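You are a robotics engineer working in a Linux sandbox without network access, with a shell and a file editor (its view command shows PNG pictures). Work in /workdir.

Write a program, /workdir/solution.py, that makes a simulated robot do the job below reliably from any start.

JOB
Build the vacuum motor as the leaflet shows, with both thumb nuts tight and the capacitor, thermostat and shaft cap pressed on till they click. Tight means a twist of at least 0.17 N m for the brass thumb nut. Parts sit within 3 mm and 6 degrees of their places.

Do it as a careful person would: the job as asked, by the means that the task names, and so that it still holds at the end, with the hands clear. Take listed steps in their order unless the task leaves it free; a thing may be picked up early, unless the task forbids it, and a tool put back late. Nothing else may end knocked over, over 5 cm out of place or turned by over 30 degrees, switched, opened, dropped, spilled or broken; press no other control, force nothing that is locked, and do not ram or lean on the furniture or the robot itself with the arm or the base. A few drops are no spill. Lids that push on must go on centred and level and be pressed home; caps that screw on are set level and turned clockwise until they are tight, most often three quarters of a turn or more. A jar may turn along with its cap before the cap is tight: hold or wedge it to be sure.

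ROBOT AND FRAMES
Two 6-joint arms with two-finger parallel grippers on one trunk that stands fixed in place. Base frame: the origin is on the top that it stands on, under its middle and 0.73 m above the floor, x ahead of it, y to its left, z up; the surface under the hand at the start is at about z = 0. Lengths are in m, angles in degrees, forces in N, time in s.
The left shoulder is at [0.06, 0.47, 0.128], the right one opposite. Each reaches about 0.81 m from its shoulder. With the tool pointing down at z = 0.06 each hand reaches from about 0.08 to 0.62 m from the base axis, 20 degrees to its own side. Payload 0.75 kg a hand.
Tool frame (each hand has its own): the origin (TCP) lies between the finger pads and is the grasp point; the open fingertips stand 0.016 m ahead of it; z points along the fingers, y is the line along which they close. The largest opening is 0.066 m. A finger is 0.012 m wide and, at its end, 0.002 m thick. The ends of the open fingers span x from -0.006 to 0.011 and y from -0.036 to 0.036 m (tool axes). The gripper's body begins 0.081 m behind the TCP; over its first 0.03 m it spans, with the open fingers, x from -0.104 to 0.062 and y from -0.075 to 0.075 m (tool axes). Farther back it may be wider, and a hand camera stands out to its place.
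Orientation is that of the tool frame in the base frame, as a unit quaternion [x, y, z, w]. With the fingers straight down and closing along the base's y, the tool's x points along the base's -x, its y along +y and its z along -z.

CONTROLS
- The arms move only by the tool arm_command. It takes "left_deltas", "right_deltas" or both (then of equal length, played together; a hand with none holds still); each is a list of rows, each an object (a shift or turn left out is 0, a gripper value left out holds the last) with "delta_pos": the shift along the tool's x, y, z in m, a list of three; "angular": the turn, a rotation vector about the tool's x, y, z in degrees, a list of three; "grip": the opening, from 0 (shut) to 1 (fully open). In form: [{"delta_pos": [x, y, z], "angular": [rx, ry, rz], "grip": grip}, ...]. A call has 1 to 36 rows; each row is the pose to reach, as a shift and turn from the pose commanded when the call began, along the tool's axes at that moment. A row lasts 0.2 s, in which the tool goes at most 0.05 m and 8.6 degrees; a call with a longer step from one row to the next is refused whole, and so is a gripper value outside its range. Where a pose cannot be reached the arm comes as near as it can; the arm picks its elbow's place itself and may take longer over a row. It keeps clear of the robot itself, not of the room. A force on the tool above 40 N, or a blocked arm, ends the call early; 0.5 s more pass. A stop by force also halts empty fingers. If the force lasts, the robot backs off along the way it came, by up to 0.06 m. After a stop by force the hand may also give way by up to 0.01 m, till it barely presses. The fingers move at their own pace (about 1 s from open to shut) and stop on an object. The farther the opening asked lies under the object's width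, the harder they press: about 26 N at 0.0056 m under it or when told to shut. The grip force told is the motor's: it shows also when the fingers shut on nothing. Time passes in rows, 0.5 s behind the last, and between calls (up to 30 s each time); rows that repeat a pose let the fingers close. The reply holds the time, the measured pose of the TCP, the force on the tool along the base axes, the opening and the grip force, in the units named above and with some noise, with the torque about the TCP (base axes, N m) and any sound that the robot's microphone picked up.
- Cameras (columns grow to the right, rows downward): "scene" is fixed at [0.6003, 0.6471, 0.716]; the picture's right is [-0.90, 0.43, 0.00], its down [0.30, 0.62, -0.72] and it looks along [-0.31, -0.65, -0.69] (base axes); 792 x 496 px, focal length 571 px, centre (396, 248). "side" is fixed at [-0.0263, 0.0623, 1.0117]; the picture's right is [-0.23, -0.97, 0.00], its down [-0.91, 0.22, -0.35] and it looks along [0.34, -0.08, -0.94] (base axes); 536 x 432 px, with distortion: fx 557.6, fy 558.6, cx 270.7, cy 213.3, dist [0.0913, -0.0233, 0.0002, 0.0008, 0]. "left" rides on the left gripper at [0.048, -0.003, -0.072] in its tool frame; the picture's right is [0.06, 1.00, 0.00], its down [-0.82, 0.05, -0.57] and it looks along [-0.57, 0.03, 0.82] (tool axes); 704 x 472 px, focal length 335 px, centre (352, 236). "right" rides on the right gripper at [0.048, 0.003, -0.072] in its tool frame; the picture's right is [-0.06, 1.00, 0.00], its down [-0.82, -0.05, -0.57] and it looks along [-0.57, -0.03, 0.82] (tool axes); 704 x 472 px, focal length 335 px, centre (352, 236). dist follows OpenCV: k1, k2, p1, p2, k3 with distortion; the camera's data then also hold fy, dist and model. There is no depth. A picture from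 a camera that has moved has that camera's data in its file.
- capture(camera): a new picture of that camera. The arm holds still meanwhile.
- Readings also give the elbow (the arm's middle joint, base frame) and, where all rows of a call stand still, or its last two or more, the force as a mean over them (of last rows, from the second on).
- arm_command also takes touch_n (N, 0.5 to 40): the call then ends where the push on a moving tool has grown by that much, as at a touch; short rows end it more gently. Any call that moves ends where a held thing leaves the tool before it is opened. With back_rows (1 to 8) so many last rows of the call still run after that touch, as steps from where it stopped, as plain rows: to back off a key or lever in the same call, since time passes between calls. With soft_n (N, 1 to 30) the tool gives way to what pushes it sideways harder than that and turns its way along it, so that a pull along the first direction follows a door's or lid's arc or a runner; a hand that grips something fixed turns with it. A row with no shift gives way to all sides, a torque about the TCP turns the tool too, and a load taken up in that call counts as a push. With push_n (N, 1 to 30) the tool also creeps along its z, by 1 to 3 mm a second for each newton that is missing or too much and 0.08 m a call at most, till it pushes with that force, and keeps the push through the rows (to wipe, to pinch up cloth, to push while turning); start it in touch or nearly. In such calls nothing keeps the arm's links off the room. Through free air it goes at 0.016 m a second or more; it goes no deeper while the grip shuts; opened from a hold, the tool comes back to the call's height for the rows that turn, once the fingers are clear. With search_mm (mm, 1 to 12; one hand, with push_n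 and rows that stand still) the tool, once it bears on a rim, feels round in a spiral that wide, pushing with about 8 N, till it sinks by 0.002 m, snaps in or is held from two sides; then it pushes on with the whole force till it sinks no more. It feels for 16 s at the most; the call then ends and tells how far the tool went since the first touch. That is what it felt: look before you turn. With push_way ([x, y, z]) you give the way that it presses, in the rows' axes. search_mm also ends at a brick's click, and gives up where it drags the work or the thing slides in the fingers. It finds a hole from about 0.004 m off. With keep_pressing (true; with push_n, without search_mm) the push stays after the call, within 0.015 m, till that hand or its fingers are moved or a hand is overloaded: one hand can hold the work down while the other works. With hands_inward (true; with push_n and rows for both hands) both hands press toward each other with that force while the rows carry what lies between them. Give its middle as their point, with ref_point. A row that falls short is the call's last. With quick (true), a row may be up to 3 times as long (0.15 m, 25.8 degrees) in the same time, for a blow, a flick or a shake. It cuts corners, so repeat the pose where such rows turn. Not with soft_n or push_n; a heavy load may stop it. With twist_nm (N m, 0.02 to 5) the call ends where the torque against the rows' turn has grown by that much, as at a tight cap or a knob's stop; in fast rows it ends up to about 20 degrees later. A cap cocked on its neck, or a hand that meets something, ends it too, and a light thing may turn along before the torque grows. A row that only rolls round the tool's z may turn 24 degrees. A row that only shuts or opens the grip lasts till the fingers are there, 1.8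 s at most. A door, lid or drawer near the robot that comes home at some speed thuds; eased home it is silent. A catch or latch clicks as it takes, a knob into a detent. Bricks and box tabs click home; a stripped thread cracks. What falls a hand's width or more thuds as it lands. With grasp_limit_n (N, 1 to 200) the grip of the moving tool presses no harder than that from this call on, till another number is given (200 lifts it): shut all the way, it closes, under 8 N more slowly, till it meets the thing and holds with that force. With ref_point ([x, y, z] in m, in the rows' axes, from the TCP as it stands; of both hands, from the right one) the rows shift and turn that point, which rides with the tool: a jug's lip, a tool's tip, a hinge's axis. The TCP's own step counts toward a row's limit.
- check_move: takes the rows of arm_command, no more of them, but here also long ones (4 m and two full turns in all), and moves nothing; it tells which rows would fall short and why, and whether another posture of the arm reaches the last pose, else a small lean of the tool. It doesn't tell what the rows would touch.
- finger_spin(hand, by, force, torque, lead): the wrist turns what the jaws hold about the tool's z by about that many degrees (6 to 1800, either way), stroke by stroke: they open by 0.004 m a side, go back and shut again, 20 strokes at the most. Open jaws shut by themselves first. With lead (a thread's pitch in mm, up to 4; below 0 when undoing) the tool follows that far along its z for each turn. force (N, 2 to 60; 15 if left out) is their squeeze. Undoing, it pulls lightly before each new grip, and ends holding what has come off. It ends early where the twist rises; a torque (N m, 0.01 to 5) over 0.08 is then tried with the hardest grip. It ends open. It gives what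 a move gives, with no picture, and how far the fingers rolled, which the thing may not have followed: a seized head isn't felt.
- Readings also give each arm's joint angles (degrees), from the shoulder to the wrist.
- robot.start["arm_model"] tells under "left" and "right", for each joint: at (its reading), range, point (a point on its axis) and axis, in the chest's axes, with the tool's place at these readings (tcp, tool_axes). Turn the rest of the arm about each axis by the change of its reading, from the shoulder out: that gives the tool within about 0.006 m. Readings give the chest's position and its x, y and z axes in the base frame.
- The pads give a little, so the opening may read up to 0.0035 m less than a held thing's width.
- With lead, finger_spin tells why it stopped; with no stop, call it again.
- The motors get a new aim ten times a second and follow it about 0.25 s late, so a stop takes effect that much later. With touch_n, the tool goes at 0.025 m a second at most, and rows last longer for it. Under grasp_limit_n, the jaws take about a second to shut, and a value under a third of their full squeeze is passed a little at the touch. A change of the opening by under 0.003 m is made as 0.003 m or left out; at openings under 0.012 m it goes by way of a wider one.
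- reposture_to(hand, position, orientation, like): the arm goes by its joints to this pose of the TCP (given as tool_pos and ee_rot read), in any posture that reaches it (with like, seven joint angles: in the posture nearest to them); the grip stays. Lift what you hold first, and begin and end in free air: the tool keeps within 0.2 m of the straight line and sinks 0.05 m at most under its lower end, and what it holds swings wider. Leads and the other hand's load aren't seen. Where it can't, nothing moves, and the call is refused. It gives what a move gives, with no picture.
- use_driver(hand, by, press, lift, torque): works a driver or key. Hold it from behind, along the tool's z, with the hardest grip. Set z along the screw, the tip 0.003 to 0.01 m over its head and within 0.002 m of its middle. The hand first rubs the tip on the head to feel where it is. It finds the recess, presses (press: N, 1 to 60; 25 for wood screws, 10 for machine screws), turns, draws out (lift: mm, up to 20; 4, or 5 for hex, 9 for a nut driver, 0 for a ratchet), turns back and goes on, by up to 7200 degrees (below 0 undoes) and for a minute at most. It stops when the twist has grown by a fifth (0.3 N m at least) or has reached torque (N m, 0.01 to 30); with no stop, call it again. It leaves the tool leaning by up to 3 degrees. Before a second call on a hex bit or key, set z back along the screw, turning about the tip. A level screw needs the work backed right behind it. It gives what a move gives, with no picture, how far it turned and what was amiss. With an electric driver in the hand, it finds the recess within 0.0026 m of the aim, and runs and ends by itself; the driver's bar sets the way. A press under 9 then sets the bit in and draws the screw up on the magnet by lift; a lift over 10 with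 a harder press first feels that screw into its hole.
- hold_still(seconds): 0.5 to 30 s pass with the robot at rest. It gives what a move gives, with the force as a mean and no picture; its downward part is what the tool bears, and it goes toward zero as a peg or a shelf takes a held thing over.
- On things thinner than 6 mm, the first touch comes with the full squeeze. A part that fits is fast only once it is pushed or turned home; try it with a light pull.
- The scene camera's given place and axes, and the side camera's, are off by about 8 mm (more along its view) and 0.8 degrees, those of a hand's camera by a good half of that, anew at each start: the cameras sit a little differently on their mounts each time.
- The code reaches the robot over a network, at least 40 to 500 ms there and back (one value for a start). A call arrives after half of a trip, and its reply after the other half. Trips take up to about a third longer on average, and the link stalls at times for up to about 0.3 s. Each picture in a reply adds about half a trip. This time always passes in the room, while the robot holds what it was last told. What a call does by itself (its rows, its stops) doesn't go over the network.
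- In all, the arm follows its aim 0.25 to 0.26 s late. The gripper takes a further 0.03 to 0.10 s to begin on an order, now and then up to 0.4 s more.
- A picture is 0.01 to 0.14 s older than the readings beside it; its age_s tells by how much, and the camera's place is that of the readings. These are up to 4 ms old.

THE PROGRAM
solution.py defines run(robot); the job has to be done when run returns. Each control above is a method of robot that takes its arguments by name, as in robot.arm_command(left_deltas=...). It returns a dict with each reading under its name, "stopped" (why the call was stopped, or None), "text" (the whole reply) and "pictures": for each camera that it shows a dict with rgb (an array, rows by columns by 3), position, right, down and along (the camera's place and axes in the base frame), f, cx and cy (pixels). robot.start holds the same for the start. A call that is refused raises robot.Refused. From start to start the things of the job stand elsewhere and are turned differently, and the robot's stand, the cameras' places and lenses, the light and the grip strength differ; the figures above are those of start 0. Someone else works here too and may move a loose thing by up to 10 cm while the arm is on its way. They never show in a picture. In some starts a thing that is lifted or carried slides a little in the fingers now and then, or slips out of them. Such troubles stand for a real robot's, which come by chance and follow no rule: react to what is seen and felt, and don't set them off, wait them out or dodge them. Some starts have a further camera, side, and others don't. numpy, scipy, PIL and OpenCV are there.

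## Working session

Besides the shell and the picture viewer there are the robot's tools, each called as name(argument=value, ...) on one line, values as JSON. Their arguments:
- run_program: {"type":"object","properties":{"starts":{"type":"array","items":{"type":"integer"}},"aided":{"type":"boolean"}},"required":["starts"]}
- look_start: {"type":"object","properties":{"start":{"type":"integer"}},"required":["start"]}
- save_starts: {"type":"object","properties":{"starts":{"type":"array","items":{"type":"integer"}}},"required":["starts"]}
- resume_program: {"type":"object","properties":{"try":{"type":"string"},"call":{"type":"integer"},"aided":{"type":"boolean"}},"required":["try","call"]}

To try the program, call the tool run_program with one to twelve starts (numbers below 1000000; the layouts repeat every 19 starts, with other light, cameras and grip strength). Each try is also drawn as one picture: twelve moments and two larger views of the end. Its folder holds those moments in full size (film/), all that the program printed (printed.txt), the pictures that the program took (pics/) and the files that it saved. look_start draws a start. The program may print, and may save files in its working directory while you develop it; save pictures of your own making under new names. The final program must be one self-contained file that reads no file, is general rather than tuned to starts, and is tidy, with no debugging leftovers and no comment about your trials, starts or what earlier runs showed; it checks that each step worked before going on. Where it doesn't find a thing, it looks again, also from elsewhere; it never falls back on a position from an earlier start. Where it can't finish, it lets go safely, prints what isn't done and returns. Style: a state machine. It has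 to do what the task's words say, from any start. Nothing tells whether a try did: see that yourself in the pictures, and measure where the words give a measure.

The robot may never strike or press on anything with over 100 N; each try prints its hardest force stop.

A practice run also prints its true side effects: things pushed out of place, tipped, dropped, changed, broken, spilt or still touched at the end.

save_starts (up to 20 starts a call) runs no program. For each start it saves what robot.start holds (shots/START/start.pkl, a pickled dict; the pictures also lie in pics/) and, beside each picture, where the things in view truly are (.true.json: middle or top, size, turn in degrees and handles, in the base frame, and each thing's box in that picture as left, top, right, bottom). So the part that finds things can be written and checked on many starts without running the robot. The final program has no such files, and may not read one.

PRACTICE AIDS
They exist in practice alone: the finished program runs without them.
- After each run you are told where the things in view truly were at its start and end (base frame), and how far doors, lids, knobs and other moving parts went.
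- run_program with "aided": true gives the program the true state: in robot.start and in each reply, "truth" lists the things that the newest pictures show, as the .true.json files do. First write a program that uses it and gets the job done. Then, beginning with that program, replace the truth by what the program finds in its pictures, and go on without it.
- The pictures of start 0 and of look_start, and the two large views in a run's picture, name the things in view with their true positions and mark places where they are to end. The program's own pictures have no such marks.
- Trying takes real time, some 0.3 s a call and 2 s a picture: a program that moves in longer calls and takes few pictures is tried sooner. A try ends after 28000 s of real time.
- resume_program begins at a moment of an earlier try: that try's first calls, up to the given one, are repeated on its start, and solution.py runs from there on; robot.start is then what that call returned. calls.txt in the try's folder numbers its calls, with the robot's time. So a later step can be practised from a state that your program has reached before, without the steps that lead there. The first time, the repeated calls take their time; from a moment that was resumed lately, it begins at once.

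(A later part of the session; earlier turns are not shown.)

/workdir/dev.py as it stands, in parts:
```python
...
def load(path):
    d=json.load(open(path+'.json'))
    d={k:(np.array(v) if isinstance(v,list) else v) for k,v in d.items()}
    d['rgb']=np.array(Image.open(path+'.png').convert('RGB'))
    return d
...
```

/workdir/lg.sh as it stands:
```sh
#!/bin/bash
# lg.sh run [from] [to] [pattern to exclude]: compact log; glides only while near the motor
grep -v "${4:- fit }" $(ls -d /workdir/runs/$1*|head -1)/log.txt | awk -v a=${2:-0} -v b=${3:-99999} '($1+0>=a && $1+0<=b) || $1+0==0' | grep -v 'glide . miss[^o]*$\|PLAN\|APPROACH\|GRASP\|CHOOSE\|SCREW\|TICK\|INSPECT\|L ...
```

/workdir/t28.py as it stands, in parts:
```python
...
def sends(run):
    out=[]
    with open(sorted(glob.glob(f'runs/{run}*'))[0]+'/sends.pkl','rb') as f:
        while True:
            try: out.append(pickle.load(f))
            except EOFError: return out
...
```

run_program(starts=[19,20,21,22,23,24,26,27,29,32,35,36])

```text
start 19: the program ran to its end; ended at 2193 s after 1312 calls; force stops 0; side effects: none; picture: runs/042_start19/film.png
truly, at the start (base frame, m): motor housing middle [0.32, -0.01, 0.092], turned -90.0 degrees; ball bearing middle [0.201, 0.069, 0.006], turned 59.0 degrees; ball bearing middle [0.335, -0.269, 0.018], turned -4.0 degrees; long steel spacer middle [0.164, 0.183, 0.016], turned -170.0 degrees; short nylon spacer middle [0.385, -0.265, 0.022], turned 82.0 degrees; long steel spacer middle [0.225, 0.331, 0.028], turned 29.0 degrees; short nylon spacer middle [0.205, -0.022, 0.008], turned 90.0 degrees; field coil middle [0.38, 0.355, 0.03], turned -152.0 degrees; armature middle [0.347, 0.14, 0.03], turned 137.0 degrees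; brush plate middle [0.46, 0.205, 0.029], turned -90.0 degrees; carbon brush middle [0.367, -0.181, 0.021], turned -65.0 degrees; carbon brush middle [0.482, 0.014, 0.021], turned 124.0 degrees; end bracket middle [0.435, -0.16, 0.019], turned -90.0 degrees; cooling fan middle [0.368, -0.362, 0.024], turned 114.0 degrees; brass thumb nut middle [0.44, -0.28, 0.023], turned -44.0 degrees; brass thumb nut middle [0.495, -0.297, 0.023], turned 94.0 degrees
truly, at the end (base frame, m): motor housing middle [0.335, -0.006, 0.092], turned -81.0 degrees; ball bearing middle [0.335, -0.006, 0.062], turned 83.0 degrees; ball bearing middle [0.335, -0.269, 0.018], turned -4.0 degrees; long steel spacer middle [0.329, 0.031, 0.072], turned -41.0 degrees; short nylon spacer middle [0.341, -0.043, 0.142], turned 114.0 degrees; long steel spacer middle [0.341, -0.044, 0.072], turned 11.0 degrees; short nylon spacer middle [0.33, 0.031, 0.142], turned -65.0 degrees; field coil middle [0.335, -0.006, 0.099], turned 99.0 degrees; armature middle [0.335, -0.006, 0.124], turned 10.0 degrees; brush plate middle [0.335, -0.005, 0.127], turned -81.0 degrees; carbon brush middle [0.303, -0.011, 0.142], turned 99.0 degrees; carbon brush middle [0.366, 0.0, 0.142], turned -80.0 degrees; end bracket middle [0.335, -0.005, 0.159], turned -81.0 degrees; cooling fan middle [0.368, -0.362, 0.024], turned 114.0 degrees; brass thumb nut middle [0.329, 0.032, 0.17], turned 40.0 degrees; brass thumb nut middle [0.341, -0.043, 0.169], turned 141.0 degrees
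TROUBLE 897 thumb nut screw the nut is not between the fingers
TROUBLE 980 thumb nut screw the nut is not between the fingers
TROUBLE 1059 thumb nut screw the nut is not between the fingers
TROUBLE 1140 thumb nut screw the nut is not between the fingers
TROUBLE 1221 thumb nut screw the nut is not between the fingers
TROUBLE 1306 thumb nut screw the nut is not between the fingers
Stopped, since the nut is not between the fingers. Not fitted: thumb nut, bearing, fan, shaft cap.
calls 1312 t 2192.8

start 20: the program ran to its end; ended at 649 s after 320 calls; force stops 0; side effects: none; picture: runs/042_start20/film.png
truly, at the start (base frame, m): motor housing middle [0.27, -0.01, 0.092], turned -90.0 degrees; ball bearing middle [0.158, -0.193, 0.013], turned -160.0 degrees; ball bearing middle [0.155, -0.026, 0.012], turned 162.0 degrees; short nylon spacer middle [0.155, -0.247, 0.01], turned -107.0 degrees; long steel spacer middle [0.132, 0.336, 0.016], turned -179.0 degrees; short nylon spacer middle [0.366, -0.295, 0.022], turned -13.0 degrees; field coil middle [0.341, 0.307, 0.03], turned -19.0 degrees; armature middle [0.442, 0.053, 0.031], turned 163.0 degrees; brush plate middle [0.41, 0.205, 0.029], turned -90.0 degrees; carbon brush middle [0.454, -0.006, 0.021], turned -5.0 degrees; carbon brush middle [0.306, -0.125, 0.021], turned -165.0 degrees; end bracket middle [0.405, -0.118, 0.019], turned -73.0 degrees; cooling fan middle [0.298, -0.389, 0.024], turned 42.0 degrees; brass thumb nut middle [0.225, -0.169, 0.023], turned 87.0 degrees; brass thumb nut middle [0.411, -0.25, 0.023], turned -48.0 degrees; red shaft cap middle [0.171, -0.295, 0.02], turned -7.0 degrees
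truly, at the end (base frame, m): motor housing middle [0.27, -0.01, 0.092], turned -90.0 degrees; ball bearing middle [0.158, -0.193, 0.013], turned -159.0 degrees; ball bearing middle [0.155, -0.026, 0.012], turned 162.0 degrees; long steel spacer middle [0.238, 0.392, 0.016], turned 98.0 degrees; short nylon spacer middle [0.155, -0.247, 0.01], turned -107.0 degrees; long steel spacer middle [0.132, 0.336, 0.016], turned -179.0 degrees; short nylon spacer middle [0.366, -0.295, 0.022], turned -13.0 degrees; field coil middle [0.341, 0.307, 0.03], turned -19.0 degrees; armature middle [0.431, 0.057, 0.031], turned 163.0 degrees; brush plate middle [0.41, 0.205, 0.029], turned -90.0 degrees; carbon brush middle [0.454, -0.006, 0.021], turned -5.0 degrees; carbon brush middle [0.306, -0.125, 0.021], turned -165.0 degrees; end bracket middle [0.405, -0.118, 0.019], turned -73.0 degrees; cooling fan middle [0.298, -0.389, 0.024], turned 42.0 degrees; brass thumb nut middle [0.225, -0.169, 0.023], turned 87.0 degrees; brass thumb nut middle [0.411, -0.25, 0.023], turned -48.0 degrees
TROUBLE 111 capacitor plan no grasp was found
TROUBLE 152 capacitor approach the arm was stopped
TROUBLE 192 capacitor approach the arm was stopped
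TROUBLE 232 capacitor approach the arm was stopped
TROUBLE 270 capacitor approach the arm was stopped
TROUBLE 316 capacitor approach the arm was stopped
Stopped, since the arm was stopped. Not fitted: capacitor, bearing, steel spacer, steel spacer, field coil, armature, brush plate, brush, brush, nylon spacer, nylon spacer, end bracket, thumb nut, thumb nut, bearing, fan, shaft cap.
calls 320 t 649.1

start 21: the program ran to its end; ended at 1956 s after 1067 calls; force stops 0; side effects: none; picture: runs/042_start21/film.png
truly, at the start (base frame, m): motor housing middle [0.318, 0.085, 0.092], turned -90.0 degrees; ball bearing middle [0.28, 0.214, 0.018], turned -18.0 degrees; ball bearing middle [0.374, -0.283, 0.018], turned 163.0 degrees; long steel spacer middle [0.175, 0.339, 0.016], turned -57.0 degrees; short nylon spacer middle [0.258, -0.179, 0.022], turned 114.0 degrees; long steel spacer middle [0.233, 0.31, 0.028], turned 87.0 degrees; short nylon spacer middle [0.398, -0.225, 0.022], turned 7.0 degrees; field coil middle [0.365, 0.412, 0.03], turned -96.0 degrees; armature middle [0.359, -0.046, 0.031], turned -71.0 degrees; brush plate middle [0.458, 0.3, 0.029], turned -90.0 degrees; carbon brush middle [0.345, 0.279, 0.021], turned -30.0 degrees; carbon brush middle [0.428, -0.134, 0.021], turned -139.0 degrees; end bracket middle [0.471, 0.138, 0.019], turned -107.0 degrees; cooling fan middle [0.331, -0.159, 0.024], turned 30.0 degrees; brass thumb nut middle [0.225, -0.065, 0.023], turned -51.0 degrees; brass thumb nut middle [0.484, -0.182, 0.023], turned 90.0 degrees
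truly, at the end (base frame, m): motor housing middle [0.322, 0.09, 0.092], turned -99.0 degrees; ball bearing middle [0.322, 0.09, 0.062], turned -56.0 degrees; ball bearing middle [0.374, -0.284, 0.018], turned 163.0 degrees; long steel spacer middle [0.316, 0.051, 0.072], turned 92.0 degrees; short nylon spacer middle [0.328, 0.127, 0.142], turned 137.0 degrees; long steel spacer middle [0.328, 0.126, 0.072], turned 168.0 degrees; short nylon spacer middle [0.316, 0.053, 0.142], turned 28.0 degrees; field coil middle [0.322, 0.09, 0.099], turned -98.0 degrees; armature middle [0.322, 0.09, 0.124], turned 126.0 degrees; brush plate middle [0.321, 0.089, 0.127], turned -99.0 degrees; carbon brush middle [0.29, 0.093, 0.142], turned 81.0 degrees; carbon brush middle [0.353, 0.083, 0.142], turned -100.0 degrees; end bracket middle [0.321, 0.089, 0.159], turned -100.0 degrees; cooling fan middle [0.332, -0.159, 0.024], turned 30.0 degrees; brass thumb nut middle [0.327, 0.127, 0.169], turned -48.0 degrees; brass thumb nut middle [0.485, -0.183, 0.023], turned 90.0 degrees
TROUBLE 602 thumb nut centre the motor is not where it was
TROUBLE 767 thumb nut screw the nut is not between the fingers
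TROUBLE 768 thumb nut recover the part slipped
TROUBLE 862 thumb nut screw the nut is not between the fingers
TROUBLE 961 thumb nut screw the nut is not between the fingers
TROUBLE 1061 thumb nut screw the nut is not between the fingers
Stopped, since the nut is not between the fingers. Not fitted: thumb nut, thumb nut, bearing, fan, shaft cap.
calls 1067 t 1956.1

start 22: the program ran to its end; ended at 2180 s after 1197 calls; force stops 0; side effects: none; picture: runs/042_start22/film.png
truly, at the start (base frame, m): motor housing middle [0.32, 0.09, 0.092], turned -90.0 degrees; ball bearing middle [0.314, -0.121, 0.018], turned 101.0 degrees; ball bearing middle [0.26, -0.15, 0.018], turned -99.0 degrees; long steel spacer middle [0.199, 0.258, 0.016], turned -114.0 degrees; short nylon spacer middle [0.444, -0.141, 0.022], turned -106.0 degrees; long steel spacer middle [0.215, 0.499, 0.016], turned -164.0 degrees; short nylon spacer middle [0.34, -0.269, 0.022], turned -117.0 degrees; field coil middle [0.392, 0.413, 0.03], turned 44.0 degrees; armature middle [0.344, 0.24, 0.031], turned 171.0 degrees; brush plate middle [0.463, 0.149, 0.029], turned 176.0 degrees; carbon brush middle [0.447, 0.052, 0.021], turned -121.0 degrees; carbon brush middle [0.378, -0.114, 0.021], turned 70.0 degrees; end bracket middle [0.426, -0.039, 0.019], turned -147.0 degrees; cooling fan middle [0.442, -0.214, 0.024], turned 144.0 degrees; brass thumb nut middle [0.361, -0.159, 0.023], turned -90.0 degrees; brass thumb nut middle [0.395, -0.33, 0.011], turned -110.0 degrees
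truly, at the end (base frame, m): motor housing middle [0.317, 0.098, 0.092], turned -91.0 degrees; ball bearing middle [0.317, 0.098, 0.062], turned -20.0 degrees; ball bearing middle [0.317, 0.098, 0.164], turned -88.0 degrees; long steel spacer middle [0.318, 0.137, 0.072], turned 52.0 degrees; short nylon spacer middle [0.318, 0.137, 0.142], turned 50.0 degrees; long steel spacer middle [0.317, 0.06, 0.072], turned 24.0 degrees; short nylon spacer middle [0.317, 0.06, 0.142], turned -90.0 degrees; field coil middle [0.317, 0.098, 0.099], turned -91.0 degrees; armature middle [0.317, 0.098, 0.124], turned -25.0 degrees; brush plate middle [0.318, 0.099, 0.127], turned -91.0 degrees; carbon brush middle [0.286, 0.099, 0.142], turned 89.0 degrees; carbon brush middle [0.349, 0.098, 0.142], turned -91.0 degrees; end bracket middle [0.317, 0.099, 0.159], turned -91.0 degrees; cooling fan middle [0.317, 0.098, 0.182], turned 91.0 degrees; brass thumb nut middle [0.318, 0.136, 0.169], turned -27.0 degrees; brass thumb nut middle [0.317, 0.06, 0.169], turned -108.0 degrees
TROUBLE 213 steel spacer insert the motor is not where it was
TROUBLE 336 steel spacer insert the part is not in the fingers
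TROUBLE 341 steel spacer recover the part is not in the fingers
TROUBLE 635 nylon spacer grasp the arm was stopped
The motor is built.
calls 1197 t 2179.6

start 23: the program ran to its end; ended at 1856 s after 966 calls; force stops 0; side effects: none; picture: runs/042_start23/film.png
truly, at the start (base frame, m): motor housing middle [0.317, -0.075, 0.092], turned -89.0 degrees; ball bearing middle [0.18, 0.054, 0.006], turned 131.0 degrees; ball bearing middle [0.244, -0.296, 0.018], turned -76.0 degrees; long steel spacer middle [0.21, 0.129, 0.028], turned -87.0 degrees; short nylon spacer middle [0.288, -0.255, 0.022], turned 29.0 degrees; long steel spacer middle [0.297, 0.211, 0.028], turned -84.0 degrees; short nylon spacer middle [0.349, -0.451, 0.022], turned -30.0 degrees; field coil middle [0.466, 0.26, 0.03], turned -49.0 degrees; armature middle [0.478, 0.014, 0.031], turned 6.0 degrees; brush plate middle [0.401, 0.144, 0.029], turned 90.0 degrees; carbon brush middle [0.454, -0.098, 0.021], turned -71.0 degrees; carbon brush middle [0.332, -0.233, 0.021], turned -146.0 degrees; end bracket middle [0.468, -0.188, 0.019], turned 94.0 degrees; cooling fan middle [0.323, -0.399, 0.024], turned -95.0 degrees; brass thumb nut middle [0.488, -0.401, 0.023], turned 27.0 degrees; brass thumb nut middle [0.339, -0.313, 0.023], turned -105.0 degrees
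truly, at the end (base frame, m): motor housing middle [0.318, -0.074, 0.092], turned -88.0 degrees; ball bearing middle [0.318, -0.073, 0.062], turned 46.0 degrees; ball bearing middle [0.318, -0.073, 0.164], turned -59.0 degrees; long steel spacer middle [0.317, -0.035, 0.072], turned -165.0 degrees; short nylon spacer middle [0.317, -0.035, 0.142], turned 65.0 degrees; long steel spacer middle [0.32, -0.112, 0.072], turned -30.0 degrees; short nylon spacer middle [0.319, -0.111, 0.142], turned 23.0 degrees; field coil middle [0.317, -0.073, 0.099], turned -88.0 degrees; armature middle [0.318, -0.073, 0.124], turned 35.0 degrees; brush plate middle [0.318, -0.074, 0.127], turned -88.0 degrees; carbon brush middle [0.35, -0.073, 0.142], turned -88.0 degrees; carbon brush middle [0.286, -0.074, 0.142], turned 92.0 degrees; end bracket middle [0.318, -0.073, 0.159], turned 91.0 degrees; cooling fan middle [0.318, -0.073, 0.182], turned -88.0 degrees; brass thumb nut middle [0.319, -0.112, 0.169], turned 66.0 degrees; brass thumb nut middle [0.317, -0.036, 0.169], turned -118.0 degrees
TROUBLE 435 brush approach the part is not where it was
The motor is built.
calls 966 t 1856.0

start 24: the program ran to its end; ended at 1823 s after 1127 calls; force stops 0; side effects: none; picture: runs/042_start24/film.png
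truly, at the start (base frame, m): motor housing middle [0.27, 0.04, 0.092], turned -90.0 degrees; ball bearing middle [0.348, 0.397, 0.018], turned -162.0 degrees; ball bearing middle [0.171, -0.108, 0.018], turned -121.0 degrees; long steel spacer middle [0.209, 0.418, 0.028], turned -21.0 degrees; short nylon spacer middle [0.243, 0.143, 0.022], turned 88.0 degrees; long steel spacer middle [0.129, 0.279, 0.016], turned -130.0 degrees; short nylon spacer middle [0.213, -0.124, 0.022], turned 20.0 degrees; field coil middle [0.31, 0.315, 0.03], turned -90.0 degrees; armature middle [0.4, 0.076, 0.031], turned -160.0 degrees; brush plate middle [0.41, 0.255, 0.029], turned -90.0 degrees; carbon brush middle [0.435, -0.028, 0.021], turned 99.0 degrees; carbon brush middle [0.314, -0.128, 0.021], turned -176.0 degrees; end bracket middle [0.406, -0.16, 0.019], turned 141.0 degrees; cooling fan middle [0.427, -0.273, 0.024], turned -43.0 degrees; brass thumb nut middle [0.226, -0.187, 0.023], turned 35.0 degrees; brass thumb nut middle [0.363, -0.25, 0.023], turned -10.0 degrees
truly, at the end (base frame, m): motor housing middle [0.284, 0.038, 0.092], turned -104.0 degrees; ball bearing middle [0.348, 0.397, 0.018], turned -163.0 degrees; ball bearing middle [0.284, 0.038, 0.062], turned -58.0 degrees; short nylon spacer middle [0.293, 0.076, 0.142], turned 38.0 degrees; long steel spacer middle [0.293, 0.075, 0.072], turned -26.0 degrees; short nylon spacer middle [0.275, 0.002, 0.142], turned -1.0 degrees; field coil middle [0.284, 0.038, 0.099], turned -104.0 degrees; armature middle [0.284, 0.038, 0.124], turned -57.0 degrees; brush plate middle [0.283, 0.039, 0.127], turned -104.0 degrees; carbon brush middle [0.314, 0.032, 0.142], turned -103.0 degrees; carbon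 brush middle [0.252, 0.047, 0.142], turned 76.0 degrees; end bracket middle [0.284, 0.039, 0.159], turned 76.0 degrees; cooling fan middle [0.427, -0.273, 0.024], turned -43.0 degrees; brass thumb nut middle [0.293, 0.075, 0.169], turned 62.0 degrees; brass thumb nut middle [0.363, -0.25, 0.023], turned -10.0 degrees; red shaft cap middle [0.193, -0.331, 0.02], turned 81.0 degrees
TROUBLE 700 thumb nut screw the nut is not between the fingers
TROUBLE 783 thumb nut screw the nut is not between the fingers
TROUBLE 865 thumb nut screw the nut is not between the fingers
TROUBLE 949 thumb nut screw the nut is not between the fingers
TROUBLE 1042 thumb nut screw the nut is not between the fingers
TROUBLE 1121 thumb nut screw the nut is not between the fingers
Stopped, since the nut is not between the fingers. Not fitted: thumb nut, thumb nut, bearing, fan, shaft cap.
calls 1127 t 1822.9

start 26: the program ran to its end; ended at 2106 s after 1151 calls; force stops 0; side effects: none; picture: runs/042_start26/film.png
truly, at the start (base frame, m): motor housing middle [0.27, 0.04, 0.092], turned -90.0 degrees; ball bearing middle [0.325, 0.27, 0.018], turned -177.0 degrees; ball bearing middle [0.187, -0.155, 0.018], turned -4.0 degrees; long steel spacer middle [0.125, 0.35, 0.016], turned 39.0 degrees; short nylon spacer middle [0.249, -0.172, 0.022], turned 64.0 degrees; long steel spacer middle [0.174, 0.254, 0.028], turned 173.0 degrees; short nylon spacer middle [0.194, -0.113, 0.022], turned -67.0 degrees; field coil middle [0.385, 0.404, 0.03], turned 134.0 degrees; armature middle [0.285, -0.096, 0.031], turned 96.0 degrees; brush plate middle [0.41, 0.255, 0.029], turned -90.0 degrees; carbon brush middle [0.451, 0.088, 0.021], turned -136.0 degrees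; carbon brush middle [0.43, 0.0, 0.021], turned -77.0 degrees; end bracket middle [0.395, -0.121, 0.019], turned 77.0 degrees; cooling fan middle [0.392, -0.285, 0.024], turned 159.0 degrees; brass thumb nut middle [0.322, -0.284, 0.023], turned -96.0 degrees; brass thumb nut middle [0.322, -0.339, 0.023], turned -40.0 degrees
truly, at the end (base frame, m): motor housing middle [0.274, 0.049, 0.092], turned -95.0 degrees; ball bearing middle [0.325, 0.27, 0.018], turned -177.0 degrees; ball bearing middle [0.274, 0.049, 0.062], turned -108.0 degrees; long steel spacer middle [0.271, 0.012, 0.072], turned -68.0 degrees; short nylon spacer middle [0.271, 0.011, 0.142], turned 64.0 degrees; long steel spacer middle [0.278, 0.088, 0.072], turned -88.0 degrees; short nylon spacer middle [0.278, 0.087, 0.142], turned -60.0 degrees; field coil middle [0.274, 0.05, 0.099], turned 85.0 degrees; armature middle [0.274, 0.049, 0.124], turned 153.0 degrees; brush plate middle [0.274, 0.049, 0.127], turned -95.0 degrees; carbon brush middle [0.305, 0.047, 0.142], turned -96.0 degrees; carbon brush middle [0.242, 0.052, 0.142], turned 86.0 degrees; end bracket middle [0.274, 0.049, 0.159], turned 85.0 degrees; cooling fan middle [0.392, -0.285, 0.024], turned 159.0 degrees; brass thumb nut middle [0.278, 0.087, 0.169], turned 7.0 degrees; brass thumb nut middle [0.322, -0.339, 0.023], turned -40.0 degrees
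TROUBLE 635 thumb nut bring the part slipped
TROUBLE 715 thumb nut put_down the part slipped
TROUBLE 763 thumb nut grasp the part slipped
TROUBLE 851 thumb nut bring the part slipped
TROUBLE 1063 thumb nut screw the nut is not between the fingers
TROUBLE 1145 thumb nut screw the nut is not between the fingers
Stopped, since the nut is not between the fingers. Not fitted: thumb nut, thumb nut, bearing, fan, shaft cap.
calls 1151 t 2105.8

start 27: the program ran to its end; ended at 2243 s after 1273 calls; force stops 0; side effects: none; picture: runs/042_start27/film.png
truly, at the start (base frame, m): motor housing middle [0.32, -0.01, 0.092], turned -90.0 degrees; ball bearing middle [0.206, 0.114, 0.013], turned 90.0 degrees; ball bearing middle [0.205, -0.082, 0.012], turned -47.0 degrees; long steel spacer middle [0.182, 0.215, 0.016], turned 180.0 degrees; short nylon spacer middle [0.227, -0.2, 0.022], turned -149.0 degrees; long steel spacer middle [0.241, 0.176, 0.028], turned -11.0 degrees; short nylon spacer middle [0.23, -0.245, 0.022], turned 135.0 degrees; field coil middle [0.356, 0.303, 0.03], turned 95.0 degrees; armature middle [0.371, 0.19, 0.03], turned -128.0 degrees; brush plate middle [0.46, 0.205, 0.029], turned -90.0 degrees; carbon brush middle [0.433, -0.172, 0.021], turned 179.0 degrees; carbon brush middle [0.404, -0.233, 0.021], turned -163.0 degrees; end bracket middle [0.478, -0.066, 0.019], turned -92.0 degrees; cooling fan middle [0.414, -0.348, 0.024], turned 105.0 degrees; brass thumb nut middle [0.206, 0.064, 0.012], turned 170.0 degrees; brass thumb nut middle [0.278, -0.239, 0.023], turned 54.0 degrees
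truly, at the end (base frame, m): motor housing middle [0.325, 0.0, 0.092], turned -97.0 degrees; ball bearing middle [0.325, 0.0, 0.164], turned -36.0 degrees; ball bearing middle [0.325, 0.0, 0.062], turned 127.0 degrees; long steel spacer middle [0.321, -0.038, 0.072], turned -148.0 degrees; short nylon spacer middle [0.329, 0.037, 0.142], turned -137.0 degrees; long steel spacer middle [0.329, 0.037, 0.072], turned 98.0 degrees; short nylon spacer middle [0.32, -0.038, 0.142], turned 129.0 degrees; field coil middle [0.325, 0.0, 0.099], turned 83.0 degrees; armature middle [0.325, 0.0, 0.124], turned -15.0 degrees; brush plate middle [0.325, 0.0, 0.127], turned -97.0 degrees; carbon brush middle [0.294, 0.004, 0.142], turned 83.0 degrees; carbon brush middle [0.357, -0.003, 0.142], turned -97.0 degrees; end bracket middle [0.324, 0.0, 0.159], turned -97.0 degrees; cooling fan middle [0.325, 0.0, 0.182], turned 166.0 degrees; brass thumb nut middle [0.33, 0.037, 0.169], turned -172.0 degrees; brass thumb nut middle [0.32, -0.038, 0.169], turned 62.0 degrees
TROUBLE 275 bearing insert the part does not go in
TROUBLE 773 thumb nut centre the motor is not where it was
TROUBLE 1013 thumb nut centre there is no room to turn the nut
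The motor is built.
calls 1273 t 2242.4

start 29: the program ran to its end; ended at 2069 s after 1219 calls; force stops 0; side effects: none; picture: runs/042_start29/film.png
truly, at the start (base frame, m): motor housing middle [0.298, 0.053, 0.092], turned -90.0 degrees; ball bearing middle [0.191, 0.174, 0.018], turned 11.0 degrees; ball bearing middle [0.18, -0.172, 0.018], turned 92.0 degrees; long steel spacer middle [0.24, 0.204, 0.028], turned -155.0 degrees; short nylon spacer middle [0.349, -0.271, 0.022], turned -31.0 degrees; long steel spacer middle [0.149, 0.278, 0.008], turned -90.0 degrees; short nylon spacer middle [0.222, -0.158, 0.022], turned 138.0 degrees; field coil middle [0.313, 0.357, 0.03], turned -93.0 degrees; armature middle [0.322, 0.249, 0.031], turned 61.0 degrees; brush plate middle [0.41, 0.255, 0.029], turned -90.0 degrees; carbon brush middle [0.349, -0.17, 0.021], turned 151.0 degrees; carbon brush middle [0.333, -0.062, 0.021], turned -158.0 degrees; end bracket middle [0.425, -0.045, 0.019], turned -105.0 degrees; cooling fan middle [0.444, -0.211, 0.024], turned -98.0 degrees; brass thumb nut middle [0.411, -0.294, 0.023], turned -9.0 degrees; brass thumb nut middle [0.195, -0.228, 0.023], turned 121.0 degrees
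truly, at the end (base frame, m): motor housing middle [0.307, 0.049, 0.092], turned -72.0 degrees; ball bearing middle [0.307, 0.049, 0.062], turned -155.0 degrees; ball bearing middle [0.18, -0.172, 0.018], turned 92.0 degrees; long steel spacer middle [0.295, 0.086, 0.072], turned 177.0 degrees; short nylon spacer middle [0.318, 0.014, 0.142], turned 19.0 degrees; long steel spacer middle [0.319, 0.013, 0.072], turned 44.0 degrees; short nylon spacer middle [0.295, 0.085, 0.142], turned 171.0 degrees; field coil middle [0.306, 0.048, 0.099], turned -72.0 degrees; armature middle [0.307, 0.049, 0.124], turned -27.0 degrees; brush plate middle [0.306, 0.049, 0.127], turned -72.0 degrees; carbon brush middle [0.336, 0.059, 0.142], turned -72.0 degrees; carbon brush middle [0.275, 0.039, 0.142], turned 108.0 degrees; end bracket middle [0.307, 0.05, 0.159], turned -72.0 degrees; cooling fan middle [0.444, -0.211, 0.024], turned -98.0 degrees; brass thumb nut middle [0.208, -0.052, 0.023], turned 115.0 degrees; brass thumb nut middle [0.295, 0.085, 0.169], turned 171.0 degrees
TROUBLE 205 steel spacer insert the motor is not where it was
TROUBLE 510 brush approach the part is not where it was
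TROUBLE 859 thumb nut screw the nut is not between the fingers
TROUBLE 957 thumb nut insert the motor is not where it was
TROUBLE 1019 thumb nut insert the motor is not where it was
TROUBLE 1084 thumb nut insert the motor is not where it was
TROUBLE 1145 thumb nut insert the motor is not where it was
TROUBLE 1206 thumb nut insert the motor is not where it was
Stopped, since the motor is not where it was. Not fitted: thumb nut, bearing, fan, shaft cap.
calls 1219 t 2069.3

start 32: the program ran to its end; ended at 3293 s after 1682 calls; force stops 0; side effects: mo nut is still touched; mo thermostat does not stay where it was left; mo bracket does not stay where it was left; mo plate does not stay where it was left; mo nut does not stay where it was left; mo long does not stay where it was left; picture: runs/042_start32/film.png
truly, at the start (base frame, m): motor housing middle [0.27, 0.04, 0.092], turned -90.0 degrees; ball bearing middle [0.156, 0.128, 0.013], turned -24.0 degrees; ball bearing middle [0.258, 0.15, 0.018], turned -54.0 degrees; long steel spacer middle [0.219, 0.43, 0.016], turned 118.0 degrees; short nylon spacer middle [0.344, -0.208, 0.022], turned 139.0 degrees; long steel spacer middle [0.148, 0.34, 0.016], turned -47.0 degrees; short nylon spacer middle [0.307, -0.353, 0.008], turned 176.0 degrees; field coil middle [0.431, 0.356, 0.03], turned -179.0 degrees; armature middle [0.385, 0.161, 0.03], turned -162.0 degrees; brush plate middle [0.41, 0.255, 0.029], turned -90.0 degrees; carbon brush middle [0.274, -0.179, 0.021], turned 111.0 degrees; carbon brush middle [0.355, -0.099, 0.021], turned 17.0 degrees; end bracket middle [0.425, -0.036, 0.019], turned 73.0 degrees; cooling fan middle [0.373, -0.289, 0.024], turned -163.0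 degrees; brass thumb nut middle [0.119, -0.102, 0.011], turned -46.0 degrees; brass thumb nut middle [0.261, -0.137, 0.023], turned -100.0 degrees
truly, at the end (base frame, m): motor housing middle [0.311, 0.045, 0.092], turned -65.0 degrees; ball bearing middle [0.155, 0.128, 0.012], turned -19.0 degrees; ball bearing middle [0.311, 0.046, 0.062], turned -105.0 degrees; long steel spacer middle [0.328, 0.011, 0.072], turned -88.0 degrees; short nylon spacer middle [0.295, 0.08, 0.142], turned -156.0 degrees; long steel spacer middle [0.296, 0.08, 0.072], turned 58.0 degrees; short nylon spacer middle [0.327, 0.012, 0.143], turned -169.0 degrees; field coil middle [0.31, 0.046, 0.099], turned 116.0 degrees; armature middle [0.311, 0.046, 0.124], turned 24.0 degrees; brush plate middle [0.311, 0.045, 0.127], turned -65.0 degrees; carbon brush middle [0.34, 0.058, 0.142], turned -65.0 degrees; carbon brush middle [0.282, 0.031, 0.142], turned 116.0 degrees; end bracket middle [0.31, 0.046, 0.159], turned 115.0 degrees; cooling fan middle [0.373, -0.288, 0.024], turned -163.0 degrees; brass thumb nut middle [0.327, 0.012, 0.169], turned -133.0 degrees; brass thumb nut middle [0.295, 0.08, 0.169], turned -51.0 degrees
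TROUBLE 200 steel spacer approach the arm was stopped
TROUBLE 527 brush insert the part is not in the fingers
TROUBLE 846 thumb nut screw the nut is not between the fingers
TROUBLE 927 thumb nut screw the nut is not between the fingers
TROUBLE 1181 thumb nut screw the nut is not between the fingers
TROUBLE 1299 thumb nut screw the part slipped
TROUBLE 1379 thumb nut screw the nut is not between the fingers
TROUBLE 1497 thumb nut screw the part slipped
TROUBLE 1588 thumb nut screw the nut is not between the fingers
TROUBLE 1682 thumb nut screw the nut is not between the fingers
calls 1682 t 3292.4

start 35: the program ran to its end; ended at 2264 s after 1344 calls; force stops 0; side effects: mo nut is still touched; mo nut is still touched; picture: runs/042_start35/film.png
truly, at the start (base frame, m): motor housing middle [0.364, 0.051, 0.092], turned -177.0 degrees; ball bearing middle [0.249, -0.047, 0.018], turned -29.0 degrees; ball bearing middle [0.156, -0.015, 0.012], turned -123.0 degrees; long steel spacer middle [0.279, 0.397, 0.028], turned 59.0 degrees; short nylon spacer middle [0.24, 0.013, 0.022], turned -122.0 degrees; long steel spacer middle [0.141, 0.278, 0.016], turned -89.0 degrees; short nylon spacer middle [0.334, -0.267, 0.022], turned 173.0 degrees; field coil middle [0.31, 0.315, 0.03], turned -90.0 degrees; armature middle [0.279, 0.229, 0.031], turned -100.0 degrees; brush plate middle [0.41, 0.255, 0.029], turned -90.0 degrees; carbon brush middle [0.44, -0.071, 0.021], turned 177.0 degrees; carbon brush middle [0.316, -0.162, 0.021], turned 127.0 degrees; end bracket middle [0.385, -0.11, 0.019], turned -90.0 degrees; cooling fan middle [0.268, -0.28, 0.024], turned -163.0 degrees; brass thumb nut middle [0.374, -0.276, 0.023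], turned -12.0 degrees; brass thumb nut middle [0.267, -0.335, 0.023], turned 177.0 degrees
truly, at the end (base frame, m): motor housing middle [0.384, 0.066, 0.093], turned 173.0 degrees; ball bearing middle [0.385, 0.066, 0.063], turned -82.0 degrees; ball bearing middle [0.155, -0.015, 0.012], turned -127.0 degrees; long steel spacer middle [0.346, 0.071, 0.073], turned -96.0 degrees; short nylon spacer middle [0.421, 0.062, 0.145], turned -113.0 degrees; long steel spacer middle [0.422, 0.061, 0.074], turned 136.0 degrees; short nylon spacer middle [0.345, 0.072, 0.143], turned -169.0 degrees; field coil middle [0.385, 0.066, 0.1], turned -7.0 degrees; armature middle [0.384, 0.066, 0.125], turned 37.0 degrees; brush plate middle [0.383, 0.067, 0.128], turned 174.0 degrees; carbon brush middle [0.387, 0.099, 0.143], turned -6.0 degrees; carbon brush middle [0.38, 0.036, 0.143], turned 173.0 degrees; end bracket middle [0.384, 0.068, 0.16], turned 173.0 degrees; cooling fan middle [0.268, -0.28, 0.024], turned -163.0 degrees; brass thumb nut middle [0.42, 0.063, 0.171], turned 54.0 degrees; brass thumb nut middle [0.424, 0.061, 0.193], turned 166.0 degrees
TROUBLE 118 capacitor plan no grasp was found
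TROUBLE 156 capacitor plan no grasp was found
TROUBLE 200 capacitor plan no grasp was found
TROUBLE 239 capacitor approach the part is not where it was
TROUBLE 952 thumb nut screw the nut is not between the fingers
TROUBLE 1042 thumb nut screw the nut is not between the fingers
TROUBLE 1129 thumb nut screw the nut is not between the fingers
TROUBLE 1130 thumb nut recover the part slipped
TROUBLE 1213 thumb nut screw the nut is not between the fingers
TROUBLE 1344 thumb nut insert the motor is not where it was
calls 1344 t 2263.8

start 36: the program ran to its end; ended at 2632 s after 1522 calls; force stops 0; side effects: none; picture: runs/042_start36/film.png
truly, at the start (base frame, m): motor housing middle [0.32, -0.01, 0.092], turned -90.0 degrees; ball bearing middle [0.354, 0.232, 0.018], turned -73.0 degrees; ball bearing middle [0.208, 0.012, 0.013], turned 95.0 degrees; long steel spacer middle [0.327, 0.363, 0.028], turned 124.0 degrees; short nylon spacer middle [0.237, -0.222, 0.022], turned 1.0 degrees; long steel spacer middle [0.265, 0.337, 0.028], turned -148.0 degrees; short nylon spacer middle [0.202, -0.116, 0.01], turned 32.0 degrees; field coil middle [0.429, 0.335, 0.03], turned -53.0 degrees; armature middle [0.324, 0.159, 0.031], turned -175.0 degrees; brush plate middle [0.46, 0.205, 0.029], turned -90.0 degrees; carbon brush middle [0.51, -0.201, 0.021], turned -174.0 degrees; carbon brush middle [0.453, -0.07, 0.021], turned 173.0 degrees; end bracket middle [0.456, 0.035, 0.019], turned -107.0 degrees; cooling fan middle [0.322, -0.386, 0.024], turned -178.0 degrees; brass thumb nut middle [0.269, -0.186, 0.023], turned -107.0 degrees; brass thumb nut middle [0.377, -0.243, 0.023], turned 133.0 degrees
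truly, at the end (base frame, m): motor housing middle [0.292, 0.007, 0.092], turned -120.0 degrees; ball bearing middle [0.355, 0.233, 0.018], turned -73.0 degrees; ball bearing middle [0.292, 0.007, 0.062], turned -104.0 degrees; long steel spacer middle [0.274, -0.026, 0.072], turned -4.0 degrees; short nylon spacer middle [0.273, -0.025, 0.142], turned -30.0 degrees; long steel spacer middle [0.311, 0.039, 0.072], turned 51.0 degrees; short nylon spacer middle [0.311, 0.04, 0.142], turned 69.0 degrees; field coil middle [0.292, 0.007, 0.099], turned -120.0 degrees; armature middle [0.292, 0.007, 0.124], turned -55.0 degrees; brush plate middle [0.292, 0.006, 0.127], turned -120.0 degrees; carbon brush middle [0.32, -0.01, 0.142], turned -120.0 degrees; carbon brush middle [0.264, 0.022, 0.142], turned 60.0 degrees; end bracket middle [0.292, 0.008, 0.159], turned -121.0 degrees; cooling fan middle [0.322, -0.385, 0.024], turned -178.0 degrees; brass thumb nut middle [0.311, 0.04, 0.169], turned -131.0 degrees; brass thumb nut middle [0.377, -0.242, 0.023], turned 133.0 degrees
TROUBLE 180 bearing bring the part slipped
TROUBLE 299 steel spacer insert the motor is not where it was
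TROUBLE 666 end bracket grasp the part slipped
TROUBLE 979 thumb nut centre there is no room to turn the nut
TROUBLE 1077 thumb nut screw the nut is not between the fingers
TROUBLE 1234 thumb nut screw the nut is not between the fingers
TROUBLE 1326 thumb nut screw the part slipped
TROUBLE 1417 thumb nut screw the nut is not between the fingers
TROUBLE 1516 thumb nut screw the part slipped
Stopped, since the part slipped. Not fitted: thumb nut, thumb nut, bearing, fan, shaft cap.
calls 1522 t 2632.2
```

```bash
cd /workdir && W=230 ./lg.sh 042_start24 590 800 | cut -c1-230 | head -70
```

```text
0 0s SURVEY thermostat cpu2 10:29 66MB
593 1009s gripped miss [1. -1.8 1.4] w20.6
595 1011s CHECK held [-2.2 0. 0.4] [0. 1.1 -0.] w20.6 
595 1011s BRING thumb nut cpu155 10:48 160MB
598 1023s INSERT thumb nut cpu155 10:48 160MB
600 1023s CHECK held [-2.3 0. 0.5] [-0.1 1.1 0.] w20.6 
600 1023s WATCH [-1.7 -0.4 18.] [0.1 -0.1 -0.9] play [0. -0.5 -0.1] [-0. -0. 0.3] held [-2.3 0. 0.6] [-0.1 1.1 0.]
601 1026s off [-0.3 1.3 8.] [-0.1 0.4 -0.7] F[-2.6, 3.1, -0.3] w20.6 
603 1026s CHECK held [-2.3 0. 0.7] [-0.1 1. -0.] w20.6 
603 1026s WATCH [0. 1.8 7.6] [-0.1 0.3 -1.] play [0.1 -0.5 -0.1] [-0. -0. 0.3] held [-2.3 0. 0.8] [-0.1 1. -0.]
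604 1030s off [1.6 -0.7 5.7] [0.2 -0.3 -1.1] F[6.6, -11.3, 3.0] w20.6 
605 1031s off [-0. 0.8 -4.6] [0. -0. -1.2] F[4.3, -9.4, 2.9] w20.6 
606 1032s off [0. -0.2 -6.8] [-0.2 -0.3 -1.3] F[2.7, -6.4, 9.9] w20.6 
606 1032s CENTRE thumb nut cpu159 10:48 160MB
610 1038s off [-7.5 -0.5 -11.9] [-0.4 6.2 -1.1] F[-5.5, 9.9, -3.6] w27.5 
618 1052s stroke sw112 336 tips[0.5 -1.1 -0.6] w20.5 tw 2 6 4
618 1052s CENTRE thumb nut cpu160 10:48 160MB
627 1070s stroke sw112 672 tips[0.5 -0.7 -0.3] w20.6 tw 3 2 4
627 1070s CENTRE thumb nut cpu160 10:49 160MB
636 1088s stroke sw115 1017 tips[0.5 -0.4 -0.] w20.6 tw 1 1 4
636 1088s CENTRE thumb nut cpu161 10:49 160MB
645 1107s stroke sw112 1353 tips[0.6 -1.2 -0.5] w20.5 tw 2 6 4
645 1107s CENTRE thumb nut cpu162 10:50 160MB
659 1129s stroke sw112 1689 tips[0.8 -1.2 -0.4] w21.0 tw 4 7 7 2 5 5 4 8
659 1129s CENTRE thumb nut cpu162 10:50 160MB
683 1158s stroke sw112 2025 tips[0.7 -1. 0.1] w20.6 tw 1 6 4 2 6 7 4 4 7 -1 4 1 5 4 0 5 5 4
683 1158s CENTRE thumb nut cpu163 10:51 160MB
700 1184s TROUBLE the nut is not between the fingers
700 1184s RECOVER thumb nut cpu163 10:52 160MB
708 1202s SEARCH thumb nut cpu164 10:53 160MB
770 1279s REVISIT thumb nut cpu185 10:54 224MB
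771 1296s CENTRE thumb nut cpu185 10:54 224MB
775 1301s off [-6. 1.1 -14.7] [-0.4 5.6 -0.4] F[-1.8, 3.0, -0.6] w28.0 
783 1314s TROUBLE the nut is not between the fingers
783 1314s RECOVER thumb nut cpu186 10:54 224MB
789 1324s SEARCH thumb nut cpu186 10:54 224MB
```

```bash
cd /workdir && cat > t61.py <<'E'
import pickle,sys,numpy as np,glob
np.set_printoptions(precision=1,suppress=True,linewidth=200)
d=glob.glob(f'runs/{sys.argv[1]}*')[0];lo,hi=map(int,sys.argv[2:4])
f=open(d+'/sends.pkl','rb')
while True:
    try: n,name,q0,a0,aims,q,lag,F,M,t,out=pickle.load(f)
    except EOFError: break
    if lo<=n<=hi: print(n,name[0],len(aims),f'roll {a0[5]:.0f}->{aims[-1][5]:.0f}','defl',aims[-1]-q,F,M)
E
python3 t61.py 042_start24 684 700;python3 t61.py 042_start24 776 784; sed -n '698,702p' runs/042_start24/calls.txt | cut -c1-300; ls runs/042_start24/film; ls runs/042_start24/dbg | awk '$1+0>650 && $1+0<790' | tr '\n' ' '
```

```text
684 l 1 roll 80->79 defl [-0.1 -1.1 -0.5  0.   0.   0.2] [-1.6, 2.9, -3.1] [-0.26, -0.21, -0.03]
685 l 1 roll 79->79 defl [-0.1 -1.1 -0.4 -0.1  0.   0.2] [-2.0, 5.1, -2.9] [-0.18, 0.0, -0.01]
687 l 8 roll 79->-32 defl [-0.  -1.  -0.5 -0.1  0.1  0. ] [-1.4, 4.1, 0.2] [-0.24, -0.15, -0.05]
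688 l 2 roll -32->-11 defl [-0.  -1.2 -0.3 -0.1 -0.1  0.5] [-2.0, 4.7, -0.1] [-0.27, -0.18, 0.05]
689 l 2 roll -11->10 defl [-0.  -1.1 -0.4 -0.1  0.1  0.6] [-1.1, 2.4, -0.6] [-0.12, -0.12, 0.04]
690 l 2 roll 10->31 defl [-0.  -1.1 -0.4 -0.1  0.   0.5] [-1.1, 1.2, -0.2] [-0.06, -0.09, 0.04]
691 l 2 roll 31->52 defl [-0.1 -1.1 -0.4  0.   0.1  0.7] [-1.8, 4.7, 0.2] [-0.2, -0.17, 0.05]
692 l 2 roll 52->73 defl [-0.  -1.1 -0.4 -0.   0.1  0.6] [-1.7, 3.7, -1.1] [-0.28, -0.21, 0.09]
693 l 6 roll 73->80 defl [-0.1 -1.2 -0.3  0.  -0.1  0.6] [-1.1, 1.9, 0.3] [-0.12, -0.1, 0.06]
694 l 8 roll 80->-32 defl [-0.1 -1.1 -0.4  0.  -0.1  0.1] [-2.3, 3.5, 0.3] [-0.15, -0.16, -0.04]
695 l 2 roll -32->-11 defl [-0.1 -1.1 -0.4  0.  -0.1  0.8] [-3.2, 6.0, 0.2] [-0.24, -0.17, 0.1]
696 l 6 roll -11->9 defl [-0.1 -1.1 -0.4  0.1 -0.1  1.3] [-1.0, 2.7, 0.5] [-0.12, -0.15, 0.18]
697 l 6 roll 9->23 defl [-0.1 -1.1 -0.4 -0.  -0.3  1.9] [2.0, -3.2, 1.7] [0.22, 0.27, 0.22]
698 l 6 roll 23->34 defl [-0.2 -1.  -0.4 -0.2 -0.5  0.5] [0.7, -1.0, 2.8] [0.29, 0.06, 0.08]
699 l 6 roll 34->47 defl [-0.5 -1.  -0.4 -0.2 -0.7  1.2] [0.3, 4.3, 0.4] [0.23, 0.22, 0.18]
700 l 6 roll 47->61 defl [-0.7 -1.  -0.4 -0.5 -0.8  0.5] [-1.5, 9.5, 0.4] [0.05, 0.08, 0.05]
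776 l 1 roll -3->-3 defl [-0.1 -1.  -0.5  0.2  0.1 -0.2] [-4.0, 5.7, -3.8] [-0.22, -0.01, 0.02]
778 l 4 roll -3->-29 defl [ 0.1 -1.3 -0.   0.2 -0.1 -0.2] [-1.2, 1.2, 0.6] [-0.03, -0.13, 0.01]
779 l 6 roll -29->-13 defl [ 0.  -1.2 -0.1  0.2  0.   0.5] [5.1, -10.5, 4.1] [0.3, 0.12, 0.1]
780 l 6 roll -13->4 defl [ 0.1 -1.1 -0.4  0.1 -0.3  1.4] [-0.5, -2.4, 1.2] [0.25, 0.09, 0.19]
781 l 6 roll 4->17 defl [-0.  -1.1 -0.3 -0.1 -0.8  1. ] [-2.0, 3.8, 0.3] [0.18, -0.11, 0.17]
782 l 6 roll 17->31 defl [-0.5 -1.  -0.4 -0.3 -0.8  0. ] [-3.3, 9.8, 0.1] [-0.05, 0.06, 0.0]
783 l 6 roll 31->47 defl [-1.  -1.1 -0.3 -0.4 -0.9  1.2] [-0.7, 5.0, -1.1] [0.29, 0.08, 0.22]
784 l 1 roll 47->45 defl [-0.1 -1.1 -0.7  0.1  0.1 -0. ] [-3.3, 6.4, -6.9] [-0.28, -0.14, 0.09]
698 1179.9 s arm_command
699 1181.7 s arm_command
700 1183.5 s arm_command
701 1184.2 s arm_command
702 1186.1 s arm_command
00_0s.png
01_54s.png
02_127s.png
03_208s.png
04_292s.png
05_460s.png
06_636s.png
07_920s.png
08_1078s.png
09_1329s.png
10_1552s.png
11_1823s.png
0662_left.jpg 0686_left.jpg 0774_left.jpg 0777_left.jpg 
```

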